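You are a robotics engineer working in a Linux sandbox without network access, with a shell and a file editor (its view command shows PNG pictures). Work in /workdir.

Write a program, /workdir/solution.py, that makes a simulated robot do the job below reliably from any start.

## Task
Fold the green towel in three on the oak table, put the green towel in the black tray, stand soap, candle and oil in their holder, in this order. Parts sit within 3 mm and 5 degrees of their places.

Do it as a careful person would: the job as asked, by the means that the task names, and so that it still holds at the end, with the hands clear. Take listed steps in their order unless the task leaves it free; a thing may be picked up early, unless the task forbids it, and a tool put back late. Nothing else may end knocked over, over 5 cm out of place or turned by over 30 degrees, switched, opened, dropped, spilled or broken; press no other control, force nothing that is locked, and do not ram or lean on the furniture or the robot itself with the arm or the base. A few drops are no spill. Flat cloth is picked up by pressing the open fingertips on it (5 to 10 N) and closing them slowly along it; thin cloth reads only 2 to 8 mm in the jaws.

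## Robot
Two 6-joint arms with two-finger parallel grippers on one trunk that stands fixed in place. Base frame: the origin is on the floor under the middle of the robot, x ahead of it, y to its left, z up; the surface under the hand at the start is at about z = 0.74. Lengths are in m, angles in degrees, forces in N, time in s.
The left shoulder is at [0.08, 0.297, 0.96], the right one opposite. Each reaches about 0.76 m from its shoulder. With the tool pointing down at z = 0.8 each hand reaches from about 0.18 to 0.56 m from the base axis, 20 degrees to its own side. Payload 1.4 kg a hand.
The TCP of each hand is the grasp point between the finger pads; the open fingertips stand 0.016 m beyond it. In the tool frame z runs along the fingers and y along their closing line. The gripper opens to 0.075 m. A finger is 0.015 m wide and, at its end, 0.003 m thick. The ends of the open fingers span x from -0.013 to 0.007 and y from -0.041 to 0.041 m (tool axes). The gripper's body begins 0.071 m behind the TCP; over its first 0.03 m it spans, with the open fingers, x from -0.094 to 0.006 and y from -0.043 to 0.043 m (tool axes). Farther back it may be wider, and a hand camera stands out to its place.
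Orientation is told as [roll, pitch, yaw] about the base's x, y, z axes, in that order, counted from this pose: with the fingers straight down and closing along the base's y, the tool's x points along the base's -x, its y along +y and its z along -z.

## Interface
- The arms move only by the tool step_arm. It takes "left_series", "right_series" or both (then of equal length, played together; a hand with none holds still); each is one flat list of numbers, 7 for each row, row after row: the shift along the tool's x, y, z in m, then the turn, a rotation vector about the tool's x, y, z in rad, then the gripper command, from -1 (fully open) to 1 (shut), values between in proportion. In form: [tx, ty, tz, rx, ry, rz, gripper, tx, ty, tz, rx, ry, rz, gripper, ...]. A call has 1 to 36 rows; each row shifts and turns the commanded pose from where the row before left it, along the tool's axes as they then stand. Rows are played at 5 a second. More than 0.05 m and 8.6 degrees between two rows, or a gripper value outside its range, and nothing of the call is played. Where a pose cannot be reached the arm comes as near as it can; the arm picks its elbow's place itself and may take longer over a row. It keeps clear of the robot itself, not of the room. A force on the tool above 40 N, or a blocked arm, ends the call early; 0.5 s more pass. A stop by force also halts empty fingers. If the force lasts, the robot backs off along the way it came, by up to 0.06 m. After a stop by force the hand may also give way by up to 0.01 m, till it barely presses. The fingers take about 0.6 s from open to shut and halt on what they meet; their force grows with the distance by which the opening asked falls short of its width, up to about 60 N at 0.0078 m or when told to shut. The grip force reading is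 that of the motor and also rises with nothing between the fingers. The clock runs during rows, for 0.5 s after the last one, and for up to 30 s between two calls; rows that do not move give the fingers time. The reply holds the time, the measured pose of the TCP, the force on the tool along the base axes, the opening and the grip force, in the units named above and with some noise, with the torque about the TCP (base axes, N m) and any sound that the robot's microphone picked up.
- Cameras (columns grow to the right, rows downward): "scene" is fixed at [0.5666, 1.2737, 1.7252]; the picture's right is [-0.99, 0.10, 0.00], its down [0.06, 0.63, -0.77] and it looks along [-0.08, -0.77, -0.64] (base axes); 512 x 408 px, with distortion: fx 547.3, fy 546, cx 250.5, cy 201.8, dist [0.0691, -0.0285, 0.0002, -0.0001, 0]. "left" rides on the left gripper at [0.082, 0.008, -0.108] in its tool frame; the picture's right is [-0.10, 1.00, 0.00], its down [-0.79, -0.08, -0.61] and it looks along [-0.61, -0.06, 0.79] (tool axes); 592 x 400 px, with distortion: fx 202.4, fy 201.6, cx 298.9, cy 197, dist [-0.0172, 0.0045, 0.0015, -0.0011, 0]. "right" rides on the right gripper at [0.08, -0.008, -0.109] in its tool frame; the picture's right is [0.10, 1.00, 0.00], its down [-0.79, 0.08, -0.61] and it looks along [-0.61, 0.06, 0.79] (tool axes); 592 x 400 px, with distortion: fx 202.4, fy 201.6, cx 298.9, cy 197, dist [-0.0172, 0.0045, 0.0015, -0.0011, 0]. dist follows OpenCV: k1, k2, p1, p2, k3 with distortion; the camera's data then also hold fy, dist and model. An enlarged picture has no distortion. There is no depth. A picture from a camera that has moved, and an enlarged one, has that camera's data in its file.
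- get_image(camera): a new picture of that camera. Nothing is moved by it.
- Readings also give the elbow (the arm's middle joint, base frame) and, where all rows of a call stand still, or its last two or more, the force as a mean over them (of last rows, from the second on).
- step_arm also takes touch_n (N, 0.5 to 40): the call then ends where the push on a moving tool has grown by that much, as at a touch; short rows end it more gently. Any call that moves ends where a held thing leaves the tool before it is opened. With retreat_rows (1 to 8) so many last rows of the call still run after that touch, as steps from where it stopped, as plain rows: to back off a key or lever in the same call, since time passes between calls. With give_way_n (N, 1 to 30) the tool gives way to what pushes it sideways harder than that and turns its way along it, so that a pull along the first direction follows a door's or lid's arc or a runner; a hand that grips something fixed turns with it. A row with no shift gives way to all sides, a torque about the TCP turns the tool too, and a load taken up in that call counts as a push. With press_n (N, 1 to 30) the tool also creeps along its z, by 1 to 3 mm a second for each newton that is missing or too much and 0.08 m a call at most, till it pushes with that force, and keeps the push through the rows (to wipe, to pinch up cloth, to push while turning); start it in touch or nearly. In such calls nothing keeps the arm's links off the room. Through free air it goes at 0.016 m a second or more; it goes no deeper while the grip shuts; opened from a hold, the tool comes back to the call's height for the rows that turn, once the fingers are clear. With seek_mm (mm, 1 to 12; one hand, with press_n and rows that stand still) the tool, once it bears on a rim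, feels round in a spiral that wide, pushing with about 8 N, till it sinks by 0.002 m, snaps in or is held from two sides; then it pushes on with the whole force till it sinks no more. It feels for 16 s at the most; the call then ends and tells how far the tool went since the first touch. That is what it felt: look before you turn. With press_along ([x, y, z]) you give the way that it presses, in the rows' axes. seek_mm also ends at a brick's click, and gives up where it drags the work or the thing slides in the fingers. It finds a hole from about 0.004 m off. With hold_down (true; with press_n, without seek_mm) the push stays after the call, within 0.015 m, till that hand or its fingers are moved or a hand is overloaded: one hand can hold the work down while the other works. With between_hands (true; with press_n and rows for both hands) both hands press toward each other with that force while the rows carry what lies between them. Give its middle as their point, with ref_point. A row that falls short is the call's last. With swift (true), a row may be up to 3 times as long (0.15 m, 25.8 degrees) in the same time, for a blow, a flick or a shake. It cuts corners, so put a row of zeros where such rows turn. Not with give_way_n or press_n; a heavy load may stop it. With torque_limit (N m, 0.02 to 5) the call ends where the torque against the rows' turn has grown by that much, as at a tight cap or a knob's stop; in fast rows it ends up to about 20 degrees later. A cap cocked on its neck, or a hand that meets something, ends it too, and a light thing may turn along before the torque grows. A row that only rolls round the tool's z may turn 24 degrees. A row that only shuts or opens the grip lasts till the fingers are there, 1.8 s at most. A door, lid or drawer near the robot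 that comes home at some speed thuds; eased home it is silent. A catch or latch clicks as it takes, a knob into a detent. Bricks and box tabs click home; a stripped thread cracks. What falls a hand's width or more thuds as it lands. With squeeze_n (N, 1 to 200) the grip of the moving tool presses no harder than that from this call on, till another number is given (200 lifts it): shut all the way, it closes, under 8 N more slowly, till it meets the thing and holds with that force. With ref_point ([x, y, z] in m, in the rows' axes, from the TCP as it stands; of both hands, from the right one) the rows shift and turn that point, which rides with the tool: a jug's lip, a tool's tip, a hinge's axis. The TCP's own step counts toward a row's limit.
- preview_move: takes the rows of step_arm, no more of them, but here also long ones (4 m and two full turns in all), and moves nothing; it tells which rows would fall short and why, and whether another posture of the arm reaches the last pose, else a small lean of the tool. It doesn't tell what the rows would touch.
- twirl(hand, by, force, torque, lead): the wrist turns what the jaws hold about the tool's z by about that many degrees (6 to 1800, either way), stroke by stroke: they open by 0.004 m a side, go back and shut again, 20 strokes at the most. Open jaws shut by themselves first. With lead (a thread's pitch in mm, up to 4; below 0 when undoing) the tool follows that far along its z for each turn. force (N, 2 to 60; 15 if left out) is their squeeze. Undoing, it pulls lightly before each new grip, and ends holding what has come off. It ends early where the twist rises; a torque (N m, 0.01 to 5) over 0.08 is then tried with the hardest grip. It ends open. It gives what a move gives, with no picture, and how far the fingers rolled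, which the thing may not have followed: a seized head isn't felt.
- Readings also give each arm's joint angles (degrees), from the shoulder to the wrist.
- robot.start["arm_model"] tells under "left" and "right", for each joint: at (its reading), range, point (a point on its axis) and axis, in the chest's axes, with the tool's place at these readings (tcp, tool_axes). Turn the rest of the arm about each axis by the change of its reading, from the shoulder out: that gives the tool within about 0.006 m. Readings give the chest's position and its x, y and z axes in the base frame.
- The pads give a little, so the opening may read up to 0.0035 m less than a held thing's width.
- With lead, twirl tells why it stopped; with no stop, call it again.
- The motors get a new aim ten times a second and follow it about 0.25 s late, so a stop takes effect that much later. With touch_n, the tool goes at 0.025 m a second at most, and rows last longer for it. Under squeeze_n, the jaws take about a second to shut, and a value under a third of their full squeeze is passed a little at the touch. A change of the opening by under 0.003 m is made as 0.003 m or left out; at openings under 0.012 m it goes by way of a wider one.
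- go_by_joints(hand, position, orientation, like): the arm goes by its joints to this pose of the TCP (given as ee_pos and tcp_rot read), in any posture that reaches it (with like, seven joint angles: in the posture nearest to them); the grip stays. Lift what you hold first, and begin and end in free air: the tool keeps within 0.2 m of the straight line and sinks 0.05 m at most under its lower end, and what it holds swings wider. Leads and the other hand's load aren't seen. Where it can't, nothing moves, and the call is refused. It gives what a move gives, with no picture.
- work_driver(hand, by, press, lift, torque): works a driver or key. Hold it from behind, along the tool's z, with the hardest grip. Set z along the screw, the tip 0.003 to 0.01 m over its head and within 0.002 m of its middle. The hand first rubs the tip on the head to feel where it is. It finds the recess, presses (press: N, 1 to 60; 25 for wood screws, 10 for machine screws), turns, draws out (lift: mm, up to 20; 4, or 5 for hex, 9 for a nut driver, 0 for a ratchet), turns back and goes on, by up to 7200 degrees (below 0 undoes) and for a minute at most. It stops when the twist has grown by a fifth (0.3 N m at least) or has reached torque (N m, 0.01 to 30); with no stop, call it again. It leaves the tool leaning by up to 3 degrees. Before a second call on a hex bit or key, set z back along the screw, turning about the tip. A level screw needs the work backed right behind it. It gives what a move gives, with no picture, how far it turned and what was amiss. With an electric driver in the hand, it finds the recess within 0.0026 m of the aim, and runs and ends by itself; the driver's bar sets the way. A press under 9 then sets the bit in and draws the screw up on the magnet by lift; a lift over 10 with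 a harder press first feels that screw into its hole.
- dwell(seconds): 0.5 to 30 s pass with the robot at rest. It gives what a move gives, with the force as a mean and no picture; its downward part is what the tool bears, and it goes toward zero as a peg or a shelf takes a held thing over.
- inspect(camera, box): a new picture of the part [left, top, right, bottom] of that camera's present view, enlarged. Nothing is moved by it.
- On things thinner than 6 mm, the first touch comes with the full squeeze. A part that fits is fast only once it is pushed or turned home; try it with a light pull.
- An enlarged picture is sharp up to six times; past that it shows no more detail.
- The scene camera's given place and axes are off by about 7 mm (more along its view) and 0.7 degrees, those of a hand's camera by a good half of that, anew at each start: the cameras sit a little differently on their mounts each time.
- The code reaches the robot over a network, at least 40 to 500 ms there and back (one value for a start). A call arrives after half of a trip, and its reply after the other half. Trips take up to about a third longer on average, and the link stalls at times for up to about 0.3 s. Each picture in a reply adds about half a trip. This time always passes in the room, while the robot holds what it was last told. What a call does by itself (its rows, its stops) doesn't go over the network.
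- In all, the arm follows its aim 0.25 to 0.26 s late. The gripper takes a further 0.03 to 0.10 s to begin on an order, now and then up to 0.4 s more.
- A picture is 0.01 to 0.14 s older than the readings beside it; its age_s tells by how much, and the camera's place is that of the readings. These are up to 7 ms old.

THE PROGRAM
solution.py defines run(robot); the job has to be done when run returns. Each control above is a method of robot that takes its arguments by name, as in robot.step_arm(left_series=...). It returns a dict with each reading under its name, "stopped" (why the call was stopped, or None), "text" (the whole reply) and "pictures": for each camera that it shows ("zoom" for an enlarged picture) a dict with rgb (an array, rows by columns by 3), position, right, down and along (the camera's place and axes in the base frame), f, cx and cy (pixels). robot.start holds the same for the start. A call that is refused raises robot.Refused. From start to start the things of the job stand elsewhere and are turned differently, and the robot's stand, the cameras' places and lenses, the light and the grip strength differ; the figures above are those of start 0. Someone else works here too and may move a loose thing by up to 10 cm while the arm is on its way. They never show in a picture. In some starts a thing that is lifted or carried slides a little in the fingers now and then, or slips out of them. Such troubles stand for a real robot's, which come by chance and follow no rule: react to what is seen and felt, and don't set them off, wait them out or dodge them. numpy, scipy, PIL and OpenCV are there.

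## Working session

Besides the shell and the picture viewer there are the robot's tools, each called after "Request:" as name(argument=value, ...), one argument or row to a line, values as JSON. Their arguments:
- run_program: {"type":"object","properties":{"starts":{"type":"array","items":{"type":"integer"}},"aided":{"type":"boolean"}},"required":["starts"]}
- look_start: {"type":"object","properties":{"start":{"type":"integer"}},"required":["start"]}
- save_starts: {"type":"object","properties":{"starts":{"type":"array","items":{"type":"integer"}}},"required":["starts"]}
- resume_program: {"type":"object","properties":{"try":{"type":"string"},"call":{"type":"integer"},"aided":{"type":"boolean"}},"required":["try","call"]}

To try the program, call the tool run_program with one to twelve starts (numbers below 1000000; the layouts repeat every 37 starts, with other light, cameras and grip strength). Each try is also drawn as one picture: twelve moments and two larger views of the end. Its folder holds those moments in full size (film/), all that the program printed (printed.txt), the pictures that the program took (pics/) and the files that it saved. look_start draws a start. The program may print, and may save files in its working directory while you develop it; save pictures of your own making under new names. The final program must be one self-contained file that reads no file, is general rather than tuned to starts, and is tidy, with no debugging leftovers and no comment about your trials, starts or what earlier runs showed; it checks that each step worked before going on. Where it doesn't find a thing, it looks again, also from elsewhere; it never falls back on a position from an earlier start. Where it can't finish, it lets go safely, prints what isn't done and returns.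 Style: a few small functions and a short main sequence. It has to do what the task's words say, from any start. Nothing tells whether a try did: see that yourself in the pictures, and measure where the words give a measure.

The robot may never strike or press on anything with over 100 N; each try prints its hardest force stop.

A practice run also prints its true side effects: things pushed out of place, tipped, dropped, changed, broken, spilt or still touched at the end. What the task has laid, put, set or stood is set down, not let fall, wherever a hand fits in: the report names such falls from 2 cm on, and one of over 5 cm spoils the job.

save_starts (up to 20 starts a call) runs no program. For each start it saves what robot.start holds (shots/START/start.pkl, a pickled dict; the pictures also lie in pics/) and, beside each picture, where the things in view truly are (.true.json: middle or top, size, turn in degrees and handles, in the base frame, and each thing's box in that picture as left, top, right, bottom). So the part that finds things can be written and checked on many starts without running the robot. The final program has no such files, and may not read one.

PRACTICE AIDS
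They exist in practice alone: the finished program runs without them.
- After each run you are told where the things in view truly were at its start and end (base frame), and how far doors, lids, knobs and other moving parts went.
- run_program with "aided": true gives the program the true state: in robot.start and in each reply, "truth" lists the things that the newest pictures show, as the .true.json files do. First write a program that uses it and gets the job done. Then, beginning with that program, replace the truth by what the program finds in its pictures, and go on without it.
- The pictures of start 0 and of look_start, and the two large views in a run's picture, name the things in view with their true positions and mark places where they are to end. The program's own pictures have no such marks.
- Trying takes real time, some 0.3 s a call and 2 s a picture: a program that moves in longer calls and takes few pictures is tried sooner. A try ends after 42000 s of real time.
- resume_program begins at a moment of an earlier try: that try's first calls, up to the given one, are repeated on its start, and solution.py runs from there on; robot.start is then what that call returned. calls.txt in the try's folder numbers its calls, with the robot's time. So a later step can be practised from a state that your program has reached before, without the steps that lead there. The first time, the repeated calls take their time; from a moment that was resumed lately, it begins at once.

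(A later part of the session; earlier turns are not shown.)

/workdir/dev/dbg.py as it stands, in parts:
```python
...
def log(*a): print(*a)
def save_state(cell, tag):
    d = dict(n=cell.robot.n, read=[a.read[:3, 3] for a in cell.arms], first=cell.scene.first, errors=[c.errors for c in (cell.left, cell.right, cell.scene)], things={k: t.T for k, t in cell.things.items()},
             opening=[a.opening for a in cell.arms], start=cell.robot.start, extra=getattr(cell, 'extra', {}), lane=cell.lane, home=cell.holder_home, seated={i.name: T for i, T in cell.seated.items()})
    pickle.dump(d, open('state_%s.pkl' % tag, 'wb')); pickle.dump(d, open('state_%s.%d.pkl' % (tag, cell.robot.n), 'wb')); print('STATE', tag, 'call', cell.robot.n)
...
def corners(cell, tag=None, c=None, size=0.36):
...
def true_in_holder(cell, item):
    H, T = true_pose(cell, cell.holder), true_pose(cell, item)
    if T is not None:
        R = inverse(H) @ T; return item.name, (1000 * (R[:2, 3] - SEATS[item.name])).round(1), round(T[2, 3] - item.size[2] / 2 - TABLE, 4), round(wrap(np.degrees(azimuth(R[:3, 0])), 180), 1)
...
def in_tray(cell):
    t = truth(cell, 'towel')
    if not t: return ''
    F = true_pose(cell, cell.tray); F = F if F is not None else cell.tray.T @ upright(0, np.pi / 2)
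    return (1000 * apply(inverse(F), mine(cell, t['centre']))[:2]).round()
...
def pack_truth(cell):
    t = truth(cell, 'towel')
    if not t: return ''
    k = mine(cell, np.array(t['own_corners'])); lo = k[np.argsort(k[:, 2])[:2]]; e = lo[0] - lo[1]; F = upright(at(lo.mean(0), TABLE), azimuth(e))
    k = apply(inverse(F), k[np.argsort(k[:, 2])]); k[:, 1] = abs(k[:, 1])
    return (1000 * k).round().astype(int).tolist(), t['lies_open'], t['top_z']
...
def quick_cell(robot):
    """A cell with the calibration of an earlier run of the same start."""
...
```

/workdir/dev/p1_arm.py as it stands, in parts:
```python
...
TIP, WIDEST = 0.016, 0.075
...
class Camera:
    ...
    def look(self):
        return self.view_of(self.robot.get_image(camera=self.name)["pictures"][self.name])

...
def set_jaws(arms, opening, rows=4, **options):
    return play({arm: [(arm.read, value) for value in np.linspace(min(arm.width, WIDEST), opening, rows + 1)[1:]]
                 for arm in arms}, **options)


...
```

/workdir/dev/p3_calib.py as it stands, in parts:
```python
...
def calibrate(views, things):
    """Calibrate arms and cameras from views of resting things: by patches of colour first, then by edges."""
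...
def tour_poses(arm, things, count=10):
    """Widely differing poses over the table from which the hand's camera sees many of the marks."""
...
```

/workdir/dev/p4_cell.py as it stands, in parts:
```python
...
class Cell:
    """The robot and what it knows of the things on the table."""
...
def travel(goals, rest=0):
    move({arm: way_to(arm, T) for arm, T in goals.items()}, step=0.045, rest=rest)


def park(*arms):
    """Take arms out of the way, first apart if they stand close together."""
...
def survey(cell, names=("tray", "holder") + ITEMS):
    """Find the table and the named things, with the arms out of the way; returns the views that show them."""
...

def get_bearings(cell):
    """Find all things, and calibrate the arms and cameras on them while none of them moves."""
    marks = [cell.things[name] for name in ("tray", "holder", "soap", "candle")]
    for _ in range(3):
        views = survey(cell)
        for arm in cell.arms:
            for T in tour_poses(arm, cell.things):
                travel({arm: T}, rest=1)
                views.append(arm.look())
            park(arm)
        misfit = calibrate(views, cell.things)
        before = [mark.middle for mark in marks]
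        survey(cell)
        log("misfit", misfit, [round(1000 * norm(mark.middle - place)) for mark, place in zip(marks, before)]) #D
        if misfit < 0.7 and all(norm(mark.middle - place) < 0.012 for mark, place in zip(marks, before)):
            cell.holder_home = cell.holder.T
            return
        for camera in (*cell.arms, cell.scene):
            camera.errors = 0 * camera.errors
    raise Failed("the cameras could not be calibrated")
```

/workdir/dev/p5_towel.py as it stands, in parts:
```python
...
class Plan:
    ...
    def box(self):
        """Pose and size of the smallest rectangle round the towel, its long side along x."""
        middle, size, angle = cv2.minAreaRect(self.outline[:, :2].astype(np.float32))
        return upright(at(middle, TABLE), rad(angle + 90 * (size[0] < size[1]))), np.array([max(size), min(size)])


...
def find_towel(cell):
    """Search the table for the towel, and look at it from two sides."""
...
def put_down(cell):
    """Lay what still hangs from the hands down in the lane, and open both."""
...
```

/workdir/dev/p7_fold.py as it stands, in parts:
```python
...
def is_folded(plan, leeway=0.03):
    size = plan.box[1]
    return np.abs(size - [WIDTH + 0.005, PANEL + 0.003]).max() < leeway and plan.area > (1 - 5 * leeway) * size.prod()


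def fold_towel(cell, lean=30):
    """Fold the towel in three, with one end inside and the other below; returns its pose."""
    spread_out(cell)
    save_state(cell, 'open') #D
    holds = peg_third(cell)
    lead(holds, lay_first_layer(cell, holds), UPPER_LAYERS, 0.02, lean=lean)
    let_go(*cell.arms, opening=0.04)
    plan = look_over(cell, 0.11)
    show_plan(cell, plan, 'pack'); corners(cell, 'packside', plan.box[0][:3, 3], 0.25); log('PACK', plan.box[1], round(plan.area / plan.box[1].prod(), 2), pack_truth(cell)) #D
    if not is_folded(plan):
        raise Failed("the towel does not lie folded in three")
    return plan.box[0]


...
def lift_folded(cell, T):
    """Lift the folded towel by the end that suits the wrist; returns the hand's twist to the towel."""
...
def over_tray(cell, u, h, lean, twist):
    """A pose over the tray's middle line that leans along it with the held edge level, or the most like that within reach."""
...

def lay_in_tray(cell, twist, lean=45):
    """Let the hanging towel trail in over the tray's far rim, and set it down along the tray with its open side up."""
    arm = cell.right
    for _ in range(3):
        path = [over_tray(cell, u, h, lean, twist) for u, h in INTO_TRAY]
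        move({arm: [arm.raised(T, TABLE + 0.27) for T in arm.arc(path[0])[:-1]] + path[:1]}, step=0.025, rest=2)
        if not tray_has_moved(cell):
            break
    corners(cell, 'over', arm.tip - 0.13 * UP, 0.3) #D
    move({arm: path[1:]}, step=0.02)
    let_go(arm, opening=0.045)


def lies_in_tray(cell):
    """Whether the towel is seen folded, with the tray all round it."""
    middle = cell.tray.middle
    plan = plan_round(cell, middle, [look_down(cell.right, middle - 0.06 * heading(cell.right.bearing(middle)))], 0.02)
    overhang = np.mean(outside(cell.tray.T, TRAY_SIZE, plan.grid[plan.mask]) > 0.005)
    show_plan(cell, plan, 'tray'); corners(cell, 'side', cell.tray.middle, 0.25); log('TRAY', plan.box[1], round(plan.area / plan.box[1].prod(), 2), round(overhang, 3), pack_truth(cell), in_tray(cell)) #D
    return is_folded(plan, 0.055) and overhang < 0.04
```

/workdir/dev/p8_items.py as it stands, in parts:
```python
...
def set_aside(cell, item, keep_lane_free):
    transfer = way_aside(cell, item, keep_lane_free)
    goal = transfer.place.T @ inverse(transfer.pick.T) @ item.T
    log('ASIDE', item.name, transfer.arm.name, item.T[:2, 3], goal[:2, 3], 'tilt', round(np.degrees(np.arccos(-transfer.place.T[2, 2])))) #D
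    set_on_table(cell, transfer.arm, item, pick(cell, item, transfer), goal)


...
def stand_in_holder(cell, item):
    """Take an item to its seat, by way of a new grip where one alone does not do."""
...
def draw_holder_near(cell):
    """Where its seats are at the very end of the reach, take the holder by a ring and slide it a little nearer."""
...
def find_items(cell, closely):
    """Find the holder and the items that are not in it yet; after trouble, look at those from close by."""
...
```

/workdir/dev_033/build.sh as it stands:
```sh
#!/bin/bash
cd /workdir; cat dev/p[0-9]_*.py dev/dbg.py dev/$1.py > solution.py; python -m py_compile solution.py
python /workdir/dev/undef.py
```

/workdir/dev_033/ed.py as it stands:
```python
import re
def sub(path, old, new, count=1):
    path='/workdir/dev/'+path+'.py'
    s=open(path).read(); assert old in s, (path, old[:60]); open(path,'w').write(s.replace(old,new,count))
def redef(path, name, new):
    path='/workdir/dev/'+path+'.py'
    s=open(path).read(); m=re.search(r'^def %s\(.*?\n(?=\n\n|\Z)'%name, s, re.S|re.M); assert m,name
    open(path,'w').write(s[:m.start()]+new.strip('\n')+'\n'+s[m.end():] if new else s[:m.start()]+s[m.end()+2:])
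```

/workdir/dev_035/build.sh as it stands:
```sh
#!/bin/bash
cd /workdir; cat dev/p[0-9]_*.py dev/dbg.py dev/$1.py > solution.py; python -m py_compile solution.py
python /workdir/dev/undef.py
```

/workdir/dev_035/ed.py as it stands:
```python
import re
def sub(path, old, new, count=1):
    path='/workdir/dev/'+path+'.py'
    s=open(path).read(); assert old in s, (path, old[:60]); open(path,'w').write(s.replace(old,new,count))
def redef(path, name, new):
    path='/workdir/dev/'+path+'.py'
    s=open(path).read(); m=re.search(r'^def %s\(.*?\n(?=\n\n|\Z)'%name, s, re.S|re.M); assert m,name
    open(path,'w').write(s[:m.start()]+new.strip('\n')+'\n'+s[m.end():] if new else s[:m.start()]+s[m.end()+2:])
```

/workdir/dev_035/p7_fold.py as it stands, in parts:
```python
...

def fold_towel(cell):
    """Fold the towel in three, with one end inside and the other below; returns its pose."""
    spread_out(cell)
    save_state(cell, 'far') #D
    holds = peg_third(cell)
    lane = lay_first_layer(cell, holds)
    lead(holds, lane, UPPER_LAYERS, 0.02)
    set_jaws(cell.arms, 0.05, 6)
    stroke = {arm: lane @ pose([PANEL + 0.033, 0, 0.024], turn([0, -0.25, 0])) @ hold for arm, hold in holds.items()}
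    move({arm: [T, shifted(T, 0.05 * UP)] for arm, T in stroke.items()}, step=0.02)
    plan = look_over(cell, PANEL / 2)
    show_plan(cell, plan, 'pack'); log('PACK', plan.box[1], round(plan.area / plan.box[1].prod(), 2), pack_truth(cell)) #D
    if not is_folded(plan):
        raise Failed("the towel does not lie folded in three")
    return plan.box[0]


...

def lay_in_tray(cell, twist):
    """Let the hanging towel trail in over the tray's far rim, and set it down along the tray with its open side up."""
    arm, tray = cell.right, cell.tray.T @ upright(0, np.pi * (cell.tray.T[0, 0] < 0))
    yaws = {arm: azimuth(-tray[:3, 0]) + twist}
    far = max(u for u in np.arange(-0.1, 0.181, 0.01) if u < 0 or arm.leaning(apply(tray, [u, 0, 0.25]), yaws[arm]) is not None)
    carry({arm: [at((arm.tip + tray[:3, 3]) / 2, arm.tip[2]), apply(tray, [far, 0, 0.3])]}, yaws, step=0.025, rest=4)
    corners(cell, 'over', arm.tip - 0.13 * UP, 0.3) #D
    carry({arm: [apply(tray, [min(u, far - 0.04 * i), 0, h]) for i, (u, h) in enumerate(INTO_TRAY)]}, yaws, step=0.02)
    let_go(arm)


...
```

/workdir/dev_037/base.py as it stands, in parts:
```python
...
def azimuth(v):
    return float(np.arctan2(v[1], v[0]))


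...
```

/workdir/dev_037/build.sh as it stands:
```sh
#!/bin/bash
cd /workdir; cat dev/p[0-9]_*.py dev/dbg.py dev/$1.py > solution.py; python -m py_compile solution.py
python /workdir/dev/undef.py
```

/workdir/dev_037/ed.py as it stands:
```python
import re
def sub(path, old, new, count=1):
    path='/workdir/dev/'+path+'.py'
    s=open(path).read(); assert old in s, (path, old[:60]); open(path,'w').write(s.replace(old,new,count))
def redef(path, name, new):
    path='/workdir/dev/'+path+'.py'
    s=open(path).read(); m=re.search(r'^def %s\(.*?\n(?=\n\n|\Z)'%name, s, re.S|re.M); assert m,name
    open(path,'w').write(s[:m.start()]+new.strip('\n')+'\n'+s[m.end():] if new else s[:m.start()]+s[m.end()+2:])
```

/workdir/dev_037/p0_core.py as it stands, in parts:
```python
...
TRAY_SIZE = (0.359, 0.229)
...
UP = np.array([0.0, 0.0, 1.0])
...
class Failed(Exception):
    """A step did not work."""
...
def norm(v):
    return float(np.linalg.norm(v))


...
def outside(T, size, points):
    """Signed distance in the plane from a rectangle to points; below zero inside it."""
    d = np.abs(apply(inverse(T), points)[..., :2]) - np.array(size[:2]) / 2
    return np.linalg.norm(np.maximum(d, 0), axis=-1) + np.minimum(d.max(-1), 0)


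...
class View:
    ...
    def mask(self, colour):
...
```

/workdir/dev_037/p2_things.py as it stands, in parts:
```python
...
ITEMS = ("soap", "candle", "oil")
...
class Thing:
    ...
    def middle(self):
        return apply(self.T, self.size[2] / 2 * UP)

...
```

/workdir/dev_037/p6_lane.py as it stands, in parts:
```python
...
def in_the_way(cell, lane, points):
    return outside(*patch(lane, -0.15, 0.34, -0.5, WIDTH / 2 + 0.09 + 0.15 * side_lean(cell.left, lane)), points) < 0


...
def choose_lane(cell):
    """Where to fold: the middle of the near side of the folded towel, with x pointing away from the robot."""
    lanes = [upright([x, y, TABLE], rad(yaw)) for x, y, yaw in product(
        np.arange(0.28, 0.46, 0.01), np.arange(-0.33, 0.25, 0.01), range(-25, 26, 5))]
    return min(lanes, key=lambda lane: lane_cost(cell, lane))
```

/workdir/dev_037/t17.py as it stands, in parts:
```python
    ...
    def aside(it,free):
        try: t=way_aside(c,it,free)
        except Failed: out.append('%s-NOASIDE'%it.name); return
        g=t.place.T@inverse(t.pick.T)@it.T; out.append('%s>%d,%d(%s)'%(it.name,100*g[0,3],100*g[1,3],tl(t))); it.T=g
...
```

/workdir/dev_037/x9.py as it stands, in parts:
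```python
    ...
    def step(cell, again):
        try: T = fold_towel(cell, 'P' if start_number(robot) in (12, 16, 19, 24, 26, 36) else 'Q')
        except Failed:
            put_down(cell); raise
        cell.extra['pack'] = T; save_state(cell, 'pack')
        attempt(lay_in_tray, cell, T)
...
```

```bash
cd /workdir; rm runs/020_start4/state_cal.pkl runs/037_start4/state_cal.pkl; cat > dev/p9_main.py <<'EOF'


# ---------------------------------------------------------------- the job

def clear_lane(cell, again):
    """Choose where to fold, and set the items that stand there aside."""
    if again:
        find_items(cell, True)
    plan = find_towel(cell)
    cell.lane, cell.heap = choose_lane(cell), plan.grid[::6, ::6][plan.mask[::6, ::6]] + 0.04 * UP
    log('LANE', cell.lane[:2, 3], round(np.degrees(azimuth(cell.lane[:3, 0])))) #D
    for item in sorted(cell.items, key=lambda item: -item.middle[1]):
        if in_the_way(cell, cell.lane, item.middle):
            set_aside(cell, item, True)
    cell.heap = cell.heap[:0]
    save_state(cell, 'clear') #D


def do_towel(cell, again):
    """Fold the towel, unless it still lies folded from the last try, and put it in the tray."""
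    try:
        plan = find_towel(cell) if cell.folded else None
        cell.folded = cell.folded and is_folded(plan) and outside(cell.tray.T, TRAY_SIZE, plan.outline).min() > 0
        T = plan.box[0] if cell.folded else fold_towel(cell)
        cell.folded = True
        cell.extra['pack'] = T; save_state(cell, 'pack') #D
        lay_in_tray(cell, lift_folded(cell, T))
        if not lies_in_tray(cell):
            raise Failed("the towel does not lie folded in the tray")
    except Failed:
        log('TROUBLE', sys.exc_info()[1]); corners(cell, 'fail', [0.45, 0, 0.8], 0.5) #D
        put_down(cell)
        raise


def do_item(cell, again):
    """Stand the next of the items in the holder."""
    find_items(cell, again)
    if not cell.seated:
        draw_holder_near(cell)
    stand_in_holder(cell, cell.items[len(cell.seated)])


def persist(cell, step, tries):
    """Try a step till it works, opening the hands after each failure; returns whether it has worked."""
    for attempt in range(tries):
        try:
            step(cell, attempt > 0)
            return True
        except Failed as trouble:
            print("Trouble:", trouble)
            log('FAILED', trouble, [x.name for x in traceback.extract_tb(trouble.__traceback__)][1:]) #D
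            set_jaws(cell.arms, WIDEST, squeeze_n=200)
            save_state(cell, 'fail') #D
    return False


def run(robot):
    cell = Cell(robot)
    jobs = ["fold the towel in three and put it in the tray"] + [f"stand the {name} in the holder" for name in ITEMS]
    if persist(cell, get_bearings, 3) and persist(cell, clear_lane, 5) and persist(cell, do_towel, 6):
        jobs.pop(0)
        while jobs and persist(cell, do_item, 6):
            jobs.pop(0)
    persist(cell, lambda cell, again: park(*cell.arms), 2)
    for job in jobs:
        print("Not done:", job)
EOF
cd dev; cat > /tmp/e.py <<'EOF'
from ed import *
redef('p4_cell','get_bearings','''
def get_bearings(cell, again):
    """Find all things, and calibrate the arms and cameras on them while none of them moves."""
    for camera in (*cell.arms, cell.scene) if again else ():
        camera.errors = 0 * camera.errors
    views = survey(cell)
    for arm in cell.arms:
        for T in tour_poses(arm, cell.things):
            travel({arm: T}, rest=1)
            views.append(arm.look())
        park(arm)
    misfit = calibrate(views, cell.things)
    places = {thing: thing.middle for thing in [cell.tray, cell.holder] + cell.items[:2]}
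    survey(cell)
    log("misfit", misfit, [round(1000 * norm(thing.middle - place)) for thing, place in places.items()]) #D
    if misfit > 0.7 or any(norm(thing.middle - place) > 0.012 for thing, place in places.items()):
        raise Failed("the cameras' views do not agree")
    cell.holder_home = cell.holder.T
''')
sub('p7_fold','def fold_towel(cell, lean=30):','def fold_towel(cell):')
sub('p7_fold','UPPER_LAYERS, 0.02, lean=lean)','UPPER_LAYERS, 0.02, lean=30)')
sub('p7_fold','def lay_in_tray(cell, twist, lean=45):','def lay_in_tray(cell, twist):')
sub('p7_fold','over_tray(cell, u, h, lean, twist) for','over_tray(cell, u, h, 45, twist) for')
sub('dbg',"        get_bearings(cell)\n","        persist(cell, get_bearings, 3)\n")
EOF
PYTHONPATH=. python /tmp/e.py
cat > x20.py <<'EOF'
def experiment(robot):
    cell = quick_cell(robot)
    if persist(cell, clear_lane, 4):
        persist(cell, do_towel, 3); save_state(cell, 'towel')
    cell.heap = cell.heap[:0]
    while len(cell.seated) < 3 and persist(cell, do_item, 5): pass
    park(*cell.arms); cell.scene.look()
    log('RESULT', [true_in_holder(cell, cell.things[n]) for n in ITEMS], pack_truth(cell), in_tray(cell))
EOF
cat > x22.py <<'EOF'
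def experiment(robot):
    cell = quick_cell(robot)
    plan = find_towel(cell)
    cell.lane, cell.heap = choose_lane(cell), plan.grid[::6, ::6][plan.mask[::6, ::6]] + 0.04 * UP
    while len(cell.seated) < 3 and persist(cell, do_item, 5): pass
    park(*cell.arms); cell.scene.look()
    log('RESULT', [true_in_holder(cell, cell.things[n]) for n in ITEMS])
EOF
cd ..; dev/build.sh x20
```

```text
(no output)
```

Request:
run_program(
  starts=[7,17,25,27,31,32,33,34,35,2,18,22],
  aided=true,
)

```text
start 7: the program ran to its end; ended at 561 s after 293 calls; force stops 0; side effects: none; picture: runs/040_start7/film.png
truly, at the start (base frame, m): green towel middle [0.499, -0.104, 0.767], its own corners [[0.389, -0.048, 0.748], [0.488, -0.049, 0.743], [0.633, -0.169, 0.743], [0.49, -0.038, 0.743]], 20% lying open; oak table top [0.535, -0.08, 0.74], turned 90.0 degrees; guest tray top [0.41, -0.38, 0.745], turned -78.0 degrees; stone holder middle [0.416, 0.319, 0.755], turned 80.0 degrees; guest soap middle [0.458, 0.11, 0.77], turned 178.0 degrees; votive candle middle [0.263, 0.16, 0.767], turned 29.0 degrees; bath oil middle [0.318, 0.295, 0.782], turned 87.0 degrees; black tray middle [0.41, -0.38, 0.751], turned -78.0 degrees
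truly, at the end (base frame, m): green towel middle [0.392, 0.021, 0.761], its own corners [[0.344, 0.102, 0.743], [0.419, -0.081, 0.746], [0.348, 0.012, 0.744], [0.417, -0.059, 0.754]], 26% lying open; oak table top [0.535, -0.08, 0.74], turned 90.0 degrees; guest tray top [0.41, -0.383, 0.745], turned -78.0 degrees; stone holder middle [0.416, 0.319, 0.755], turned 80.0 degrees; guest soap middle [0.38, 0.325, 0.786], turned -99.0 degrees; votive candle middle [0.432, 0.288, 0.783], turned 75.0 degrees; bath oil middle [0.442, 0.348, 0.798], turned 135.0 degrees

start 17: the program ran to its end; ended at 998 s after 489 calls; force stops 0; side effects: none; picture: runs/040_start17/film.png
truly, at the start (base frame, m): green towel middle [0.509, -0.192, 0.771], its own corners [[0.441, -0.078, 0.748], [0.54, -0.146, 0.743], [0.574, -0.326, 0.743], [0.541, -0.136, 0.757]], 17% lying open; oak table top [0.585, -0.13, 0.74], turned 90.0 degrees; guest tray top [0.572, -0.509, 0.745], turned -79.0 degrees; stone holder middle [0.49, 0.367, 0.755], turned -29.0 degrees; guest soap middle [0.589, 0.128, 0.77], turned -51.0 degrees; votive candle middle [0.346, 0.417, 0.767], turned -59.0 degrees; bath oil middle [0.381, 0.166, 0.782], turned 119.0 degrees
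truly, at the end (base frame, m): green towel middle [0.424, 0.073, 0.762], its own corners [[0.439, 0.042, 0.778], [0.493, -0.051, 0.743], [0.486, 0.011, 0.743], [0.471, 0.099, 0.743]], 23% lying open; oak table top [0.585, -0.13, 0.74], turned 90.0 degrees; guest tray top [0.572, -0.509, 0.745], turned -79.0 degrees; stone holder middle [0.49, 0.367, 0.755], turned -29.0 degrees; guest soap middle [0.507, 0.398, 0.786], turned -29.0 degrees; votive candle middle [0.455, 0.362, 0.783], turned -65.0 degrees; bath oil middle [0.509, 0.334, 0.798], turned 60.0 degrees

start 25: the program ran to its end; ended at 713 s after 457 calls; force stops 0; side effects: none; picture: runs/040_start25/film.png
truly, at the start (base frame, m): green towel middle [0.556, -0.229, 0.77], its own corners [[0.508, -0.111, 0.745], [0.586, -0.183, 0.743], [0.615, -0.359, 0.743], [0.601, -0.186, 0.743]], 18% lying open; oak table top [0.585, -0.23, 0.74], turned 90.0 degrees; guest tray top [0.46, -0.55, 0.745], turned -106.0 degrees; stone holder middle [0.65, 0.079, 0.755], turned -125.0 degrees; guest soap middle [0.316, 0.167, 0.77], turned -110.0 degrees; votive candle middle [0.46, 0.071, 0.767], turned 149.0 degrees; bath oil middle [0.46, 0.278, 0.782], turned 73.0 degrees; black tray middle [0.46, -0.55, 0.751], turned -106.0 degrees
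truly, at the end (base frame, m): green towel middle [0.46, -0.541, 0.755], its own corners [[0.587, -0.642, 0.753], [0.301, -0.562, 0.757], [0.354, -0.425, 0.772], [0.629, -0.531, 0.775]], 34% lying open; oak table top [0.585, -0.23, 0.74], turned 90.0 degrees; guest tray top [0.459, -0.55, 0.745], turned -106.0 degrees; stone holder middle [0.614, 0.096, 0.755], turned -138.0 degrees; guest soap middle [0.633, 0.065, 0.791], turned -137.0 degrees; votive candle middle [0.621, 0.131, 0.783], turned -101.0 degrees; bath oil middle [0.575, 0.089, 0.798], turned 71.0 degrees

start 27: the program ran to its end; ended at 814 s after 504 calls; force stops 0; side effects: none; picture: runs/040_start27/film.png
truly, at the start (base frame, m): green towel middle [0.538, -0.196, 0.767], its own corners [[0.48, -0.08, 0.751], [0.565, -0.143, 0.743], [0.603, -0.332, 0.743], [0.598, -0.142, 0.743]], 20% lying open; oak table top [0.535, -0.18, 0.74], turned 90.0 degrees; guest tray top [0.43, -0.54, 0.745], turned -103.0 degrees; stone holder middle [0.566, 0.143, 0.755], turned 157.0 degrees; guest soap middle [0.295, 0.076, 0.77], turned 9.0 degrees; votive candle middle [0.412, 0.205, 0.767], turned -159.0 degrees; bath oil middle [0.523, 0.269, 0.782], turned 99.0 degrees; black pebble middle [0.36, 0.681, 0.748], turned -93.0 degrees; red pebble middle [0.445, 0.688, 0.749], turned -95.0 degrees; candle cup middle [0.53, 0.68, 0.746], turned 90.0 degrees; grey pebble middle [0.361, 0.824, 0.749], turned -86.0 degrees; black tray middle [0.43, -0.54, 0.751], turned -103.0 degrees
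truly, at the end (base frame, m): green towel middle [0.426, -0.528, 0.755], its own corners [[0.553, -0.629, 0.753], [0.266, -0.555, 0.757], [0.324, -0.412, 0.778], [0.596, -0.508, 0.766]], 36% lying open; oak table top [0.535, -0.18, 0.74], turned 90.0 degrees; guest tray top [0.43, -0.54, 0.745], turned -103.0 degrees; stone holder middle [0.566, 0.143, 0.755], turned 157.0 degrees; guest soap middle [0.553, 0.11, 0.786], turned -22.0 degrees; votive candle middle [0.6, 0.151, 0.783], turned -166.0 degrees; bath oil middle [0.543, 0.174, 0.798], turned 48.0 degrees

start 31: the program ran to its end; ended at 802 s after 491 calls; force stops 0; side effects: none; picture: runs/040_start31/film.png
truly, at the start (base frame, m): green towel middle [0.412, 0.005, 0.77], its own corners [[0.304, 0.079, 0.746], [0.402, 0.066, 0.743], [0.545, -0.078, 0.743], [0.411, 0.067, 0.743]], 18% lying open; oak table top [0.485, -0.03, 0.74], turned 90.0 degrees; guest tray top [0.471, -0.303, 0.745], turned -93.0 degrees; stone holder middle [0.513, 0.393, 0.755], turned 87.0 degrees; guest soap middle [0.358, 0.105, 0.77], turned 63.0 degrees; votive candle middle [0.489, 0.193, 0.767], turned -101.0 degrees; bath oil middle [0.393, 0.398, 0.782], turned -76.0 degrees; black tray middle [0.471, -0.303, 0.751], turned -93.0 degrees
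truly, at the end (base frame, m): green towel middle [0.466, -0.317, 0.754], its own corners [[0.326, -0.237, 0.76], [0.62, -0.271, 0.755], [0.626, -0.398, 0.759], [0.329, -0.39, 0.771]], 35% lying open; oak table top [0.485, -0.03, 0.74], turned 90.0 degrees; guest tray top [0.471, -0.303, 0.745], turned -93.0 degrees; stone holder middle [0.513, 0.393, 0.755], turned 87.0 degrees; guest soap middle [0.477, 0.395, 0.786], turned -94.0 degrees; votive candle middle [0.533, 0.364, 0.783], turned -134.0 degrees; bath oil middle [0.536, 0.425, 0.798], turned -176.0 degrees

start 32: the program ran to its end; ended at 1649 s after 1014 calls; force stops 0; side effects: none; picture: runs/040_start32/film.png
truly, at the start (base frame, m): green towel middle [0.469, 0.017, 0.766], its own corners [[0.355, 0.08, 0.747], [0.461, 0.075, 0.743], [0.587, -0.07, 0.748], [0.438, 0.085, 0.745]], 20% lying open; oak table top [0.585, -0.03, 0.74], turned 90.0 degrees; guest tray top [0.523, -0.398, 0.745], turned -109.0 degrees; stone holder middle [0.737, 0.377, 0.755], turned -46.0 degrees; guest soap middle [0.538, 0.193, 0.77], turned 180.0 degrees; votive candle middle [0.341, 0.378, 0.767], turned -145.0 degrees; bath oil middle [0.35, 0.297, 0.782], turned -132.0 degrees
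truly, at the end (base frame, m): green towel middle [0.524, -0.404, 0.755], its own corners [[0.42, -0.29, 0.761], [0.69, -0.413, 0.75], [0.66, -0.524, 0.765], [0.376, -0.443, 0.769]], 36% lying open; oak table top [0.585, -0.03, 0.74], turned 90.0 degrees; guest tray top [0.523, -0.398, 0.745], turned -109.0 degrees; stone holder middle [0.705, 0.376, 0.755], turned -63.0 degrees; guest soap middle [0.484, 0.194, 0.77], turned -107.0 degrees; votive candle middle [0.341, 0.378, 0.767], turned -145.0 degrees; bath oil middle [0.35, 0.297, 0.782], turned -132.0 degrees

start 33: the program ran to its end; ended at 513 s after 289 calls; force stops 0; side effects: none; picture: runs/040_start33/film.png
truly, at the start (base frame, m): green towel middle [0.565, -0.186, 0.767], its own corners [[0.459, -0.109, 0.751], [0.573, -0.133, 0.743], [0.669, -0.288, 0.743], [0.594, -0.134, 0.743]], 19% lying open; oak table top [0.585, -0.13, 0.74], turned 90.0 degrees; guest tray top [0.491, -0.41, 0.745], turned -82.0 degrees; stone holder middle [0.681, 0.246, 0.755], turned -51.0 degrees; guest soap middle [0.467, 0.186, 0.77], turned 133.0 degrees; votive candle middle [0.325, 0.36, 0.767], turned -93.0 degrees; bath oil middle [0.468, 0.091, 0.782], turned -100.0 degrees; black pebble middle [0.41, 0.731, 0.748], turned -93.0 degrees; black tray middle [0.491, -0.41, 0.751], turned -82.0 degrees
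truly, at the end (base frame, m): green towel middle [0.477, -0.387, 0.758], its own corners [[0.634, -0.398, 0.755], [0.35, -0.486, 0.756], [0.331, -0.338, 0.76], [0.618, -0.284, 0.76]], 34% lying open; oak table top [0.585, -0.13, 0.74], turned 90.0 degrees; guest tray top [0.491, -0.41, 0.745], turned -82.0 degrees; stone holder middle [0.648, 0.247, 0.755], turned -36.0 degrees; guest soap middle [0.67, 0.276, 0.786], turned 144.0 degrees; votive candle middle [0.613, 0.247, 0.783], turned -173.0 degrees; bath oil middle [0.663, 0.211, 0.798], turned -119.0 degrees

start 34: the program ran to its end; ended at 751 s after 455 calls; force stops 0; side effects: none; picture: runs/040_start34/film.png
truly, at the start (base frame, m): green towel middle [0.496, -0.226, 0.766], its own corners [[0.381, -0.168, 0.749], [0.489, -0.171, 0.743], [0.604, -0.307, 0.75], [0.5, -0.17, 0.749]], 21% lying open; oak table top [0.585, -0.28, 0.74], turned 90.0 degrees; guest tray top [0.549, -0.621, 0.745], turned -78.0 degrees; stone holder middle [0.512, 0.023, 0.755], turned 0.0 degrees; guest soap middle [0.346, 0.041, 0.77], turned -14.0 degrees; votive candle middle [0.409, 0.149, 0.767], turned 152.0 degrees; bath oil middle [0.396, -0.034, 0.782], turned -89.0 degrees; black pebble middle [0.41, 0.581, 0.748], turned -93.0 degrees; red pebble middle [0.495, 0.588, 0.749], turned -95.0 degrees; candle cup middle [0.58, 0.58, 0.746], turned 90.0 degrees; grey pebble middle [0.411, 0.724, 0.749], turned -86.0 degrees; candle cup middle [0.58, 0.66, 0.746], turned 90.0 degrees; white pebble middle [0.494, 0.735, 0.748], turned -84.0 degrees
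truly, at the end (base frame, m): green towel middle [0.474, -0.21, 0.753], its own corners [[0.629, -0.283, 0.745], [0.585, -0.135, 0.747], [0.402, -0.116, 0.749], [0.279, -0.33, 0.743]], 51% lying open; guest tray top [0.549, -0.621, 0.745], turned -78.0 degrees; stone holder middle [0.512, 0.023, 0.755], turned 0.0 degrees; guest soap middle [0.512, 0.058, 0.786], turned -1.0 degrees; votive candle middle [0.483, 0.003, 0.783], turned -163.0 degrees; bath oil middle [0.534, 0.174, 0.782], turned -65.0 degrees

start 35: the program ran to its end; ended at 857 s after 426 calls; force stops 0; side effects: none; picture: runs/040_start35/film.png
truly, at the start (base frame, m): green towel middle [0.516, -0.133, 0.765], its own corners [[0.417, -0.059, 0.743], [0.509, -0.08, 0.743], [0.624, -0.233, 0.744], [0.524, -0.089, 0.744]], 22% lying open; oak table top [0.535, -0.08, 0.74], turned 90.0 degrees; guest tray top [0.477, -0.409, 0.745], turned -97.0 degrees; stone holder middle [0.597, 0.225, 0.755], turned 120.0 degrees; guest soap middle [0.417, 0.339, 0.77], turned 156.0 degrees; votive candle middle [0.303, 0.415, 0.767], turned -114.0 degrees; bath oil middle [0.447, 0.077, 0.782], turned -4.0 degrees; black pebble middle [0.36, 0.781, 0.748], turned -93.0 degrees; red pebble middle [0.445, 0.788, 0.749], turned -95.0 degrees
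truly, at the end (base frame, m): green towel middle [0.475, -0.387, 0.759], its own corners [[0.645, -0.343, 0.748], [0.365, -0.289, 0.766], [0.333, -0.417, 0.754], [0.621, -0.43, 0.748]], 35% lying open; oak table top [0.535, -0.08, 0.74], turned 90.0 degrees; stone holder middle [0.597, 0.225, 0.755], turned 120.0 degrees; guest soap middle [0.565, 0.207, 0.786], turned 120.0 degrees; votive candle middle [0.629, 0.211, 0.783], turned -83.0 degrees; bath oil middle [0.598, 0.264, 0.798], turned 75.0 degrees

start 2: the program ran to its end; ended at 592 s after 314 calls; force stops 0; side effects: none; picture: runs/040_start2/film.png
truly, at the start (base frame, m): green towel middle [0.449, -0.256, 0.768], its own corners [[0.366, -0.158, 0.749], [0.45, -0.19, 0.743], [0.549, -0.366, 0.745], [0.5, -0.192, 0.743]], 20% lying open; oak table top [0.485, -0.23, 0.74], turned 90.0 degrees; guest tray top [0.483, -0.527, 0.745], turned -81.0 degrees; stone holder middle [0.495, 0.221, 0.755], turned 19.0 degrees; guest soap middle [0.361, 0.308, 0.77], turned 167.0 degrees; votive candle middle [0.221, 0.019, 0.767], turned 157.0 degrees; bath oil middle [0.31, 0.051, 0.782], turned 117.0 degrees
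truly, at the end (base frame, m): green towel middle [0.473, -0.501, 0.757], its own corners [[0.347, -0.603, 0.755], [0.63, -0.522, 0.751], [0.614, -0.408, 0.748], [0.325, -0.443, 0.772]], 36% lying open; oak table top [0.485, -0.23, 0.74], turned 90.0 degrees; guest tray top [0.483, -0.527, 0.745], turned -81.0 degrees; stone holder middle [0.495, 0.221, 0.755], turned 19.0 degrees; guest soap middle [0.473, 0.288, 0.763], turned -161.0 degrees; votive candle middle [0.476, 0.191, 0.783], turned 94.0 degrees; bath oil middle [0.398, 0.212, 0.763], turned 79.0 degrees; black pebble middle [0.31, 0.631, 0.748], turned -93.0 degrees

start 18: the program ran to its end; ended at 605 s after 375 calls; force stops 0; side effects: none; picture: runs/040_start18/film.png
truly, at the start (base frame, m): green towel middle [0.404, -0.349, 0.767], its own corners [[0.285, -0.282, 0.746], [0.391, -0.284, 0.743], [0.532, -0.421, 0.743], [0.428, -0.317, 0.743]], 20% lying open; oak table top [0.535, -0.33, 0.74], turned 90.0 degrees; guest tray top [0.478, -0.636, 0.745], turned -107.0 degrees; stone holder middle [0.59, -0.019, 0.755], turned 128.0 degrees; guest soap middle [0.365, 0.143, 0.77], turned 18.0 degrees; votive candle middle [0.322, -0.031, 0.767], turned 43.0 degrees; bath oil middle [0.368, 0.052, 0.782], turned 8.0 degrees; black pebble middle [0.36, 0.531, 0.748], turned -93.0 degrees; red pebble middle [0.445, 0.538, 0.749], turned -95.0 degrees; candle cup middle [0.53, 0.53, 0.746], turned 90.0 degrees; grey pebble middle [0.361, 0.674, 0.749], turned -86.0 degrees; candle cup middle [0.53, 0.61, 0.746], turned 90.0 degrees; white pebble middle [0.444, 0.685, 0.748], turned -84.0 degrees; black tray middle [0.478, -0.636, 0.751], turned -107.0 degrees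; tea light middle [0.605, 0.61, 0.748], turned 90.0 degrees; yellow pebble middle [0.53, 0.706, 0.748], turned -88.0 degrees
truly, at the end (base frame, m): green towel middle [0.477, -0.632, 0.754], its own corners [[0.321, -0.66, 0.756], [0.609, -0.726, 0.753], [0.653, -0.608, 0.755], [0.374, -0.514, 0.776]], 37% lying open; oak table top [0.535, -0.33, 0.74], turned 90.0 degrees; guest tray top [0.478, -0.636, 0.745], turned -107.0 degrees; stone holder middle [0.59, -0.019, 0.755], turned 128.0 degrees; guest soap middle [0.563, -0.041, 0.786], turned -53.0 degrees; votive candle middle [0.624, -0.028, 0.783], turned 19.0 degrees; bath oil middle [0.587, 0.02, 0.798], turned 10.0 degrees; black pebble middle [0.36, 0.531, 0.748], turned -93.0 degrees

start 22: the program ran to its end; ended at 376 s after 210 calls; force stops 0; side effects: none; picture: runs/040_start22/film.png
truly, at the start (base frame, m): green towel middle [0.53, -0.266, 0.769], its own corners [[0.424, -0.198, 0.745], [0.516, -0.21, 0.743], [0.641, -0.357, 0.745], [0.522, -0.209, 0.743]], 20% lying open; oak table top [0.585, -0.23, 0.74], turned 90.0 degrees; guest tray top [0.541, -0.504, 0.745], turned -101.0 degrees; stone holder middle [0.58, 0.238, 0.755], turned -51.0 degrees; guest soap middle [0.315, 0.177, 0.77], turned 5.0 degrees; votive candle middle [0.385, 0.124, 0.767], turned -1.0 degrees; bath oil middle [0.49, 0.075, 0.782], turned -47.0 degrees; black tray middle [0.541, -0.504, 0.751], turned -101.0 degrees
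truly, at the end (base frame, m): green towel middle [0.432, -0.035, 0.769], its own corners [[0.42, -0.011, 0.8], [0.406, -0.046, 0.748], [0.471, -0.015, 0.743], [0.335, 0.029, 0.743]], 19% lying open; oak table top [0.585, -0.23, 0.74], turned 90.0 degrees; guest tray top [0.541, -0.504, 0.745], turned -101.0 degrees; stone holder middle [0.58, 0.238, 0.755], turned -51.0 degrees; guest soap middle [0.608, 0.261, 0.786], turned 129.0 degrees; votive candle middle [0.547, 0.247, 0.783], turned 65.0 degrees; bath oil middle [0.586, 0.199, 0.798], turned 71.0 degrees
```

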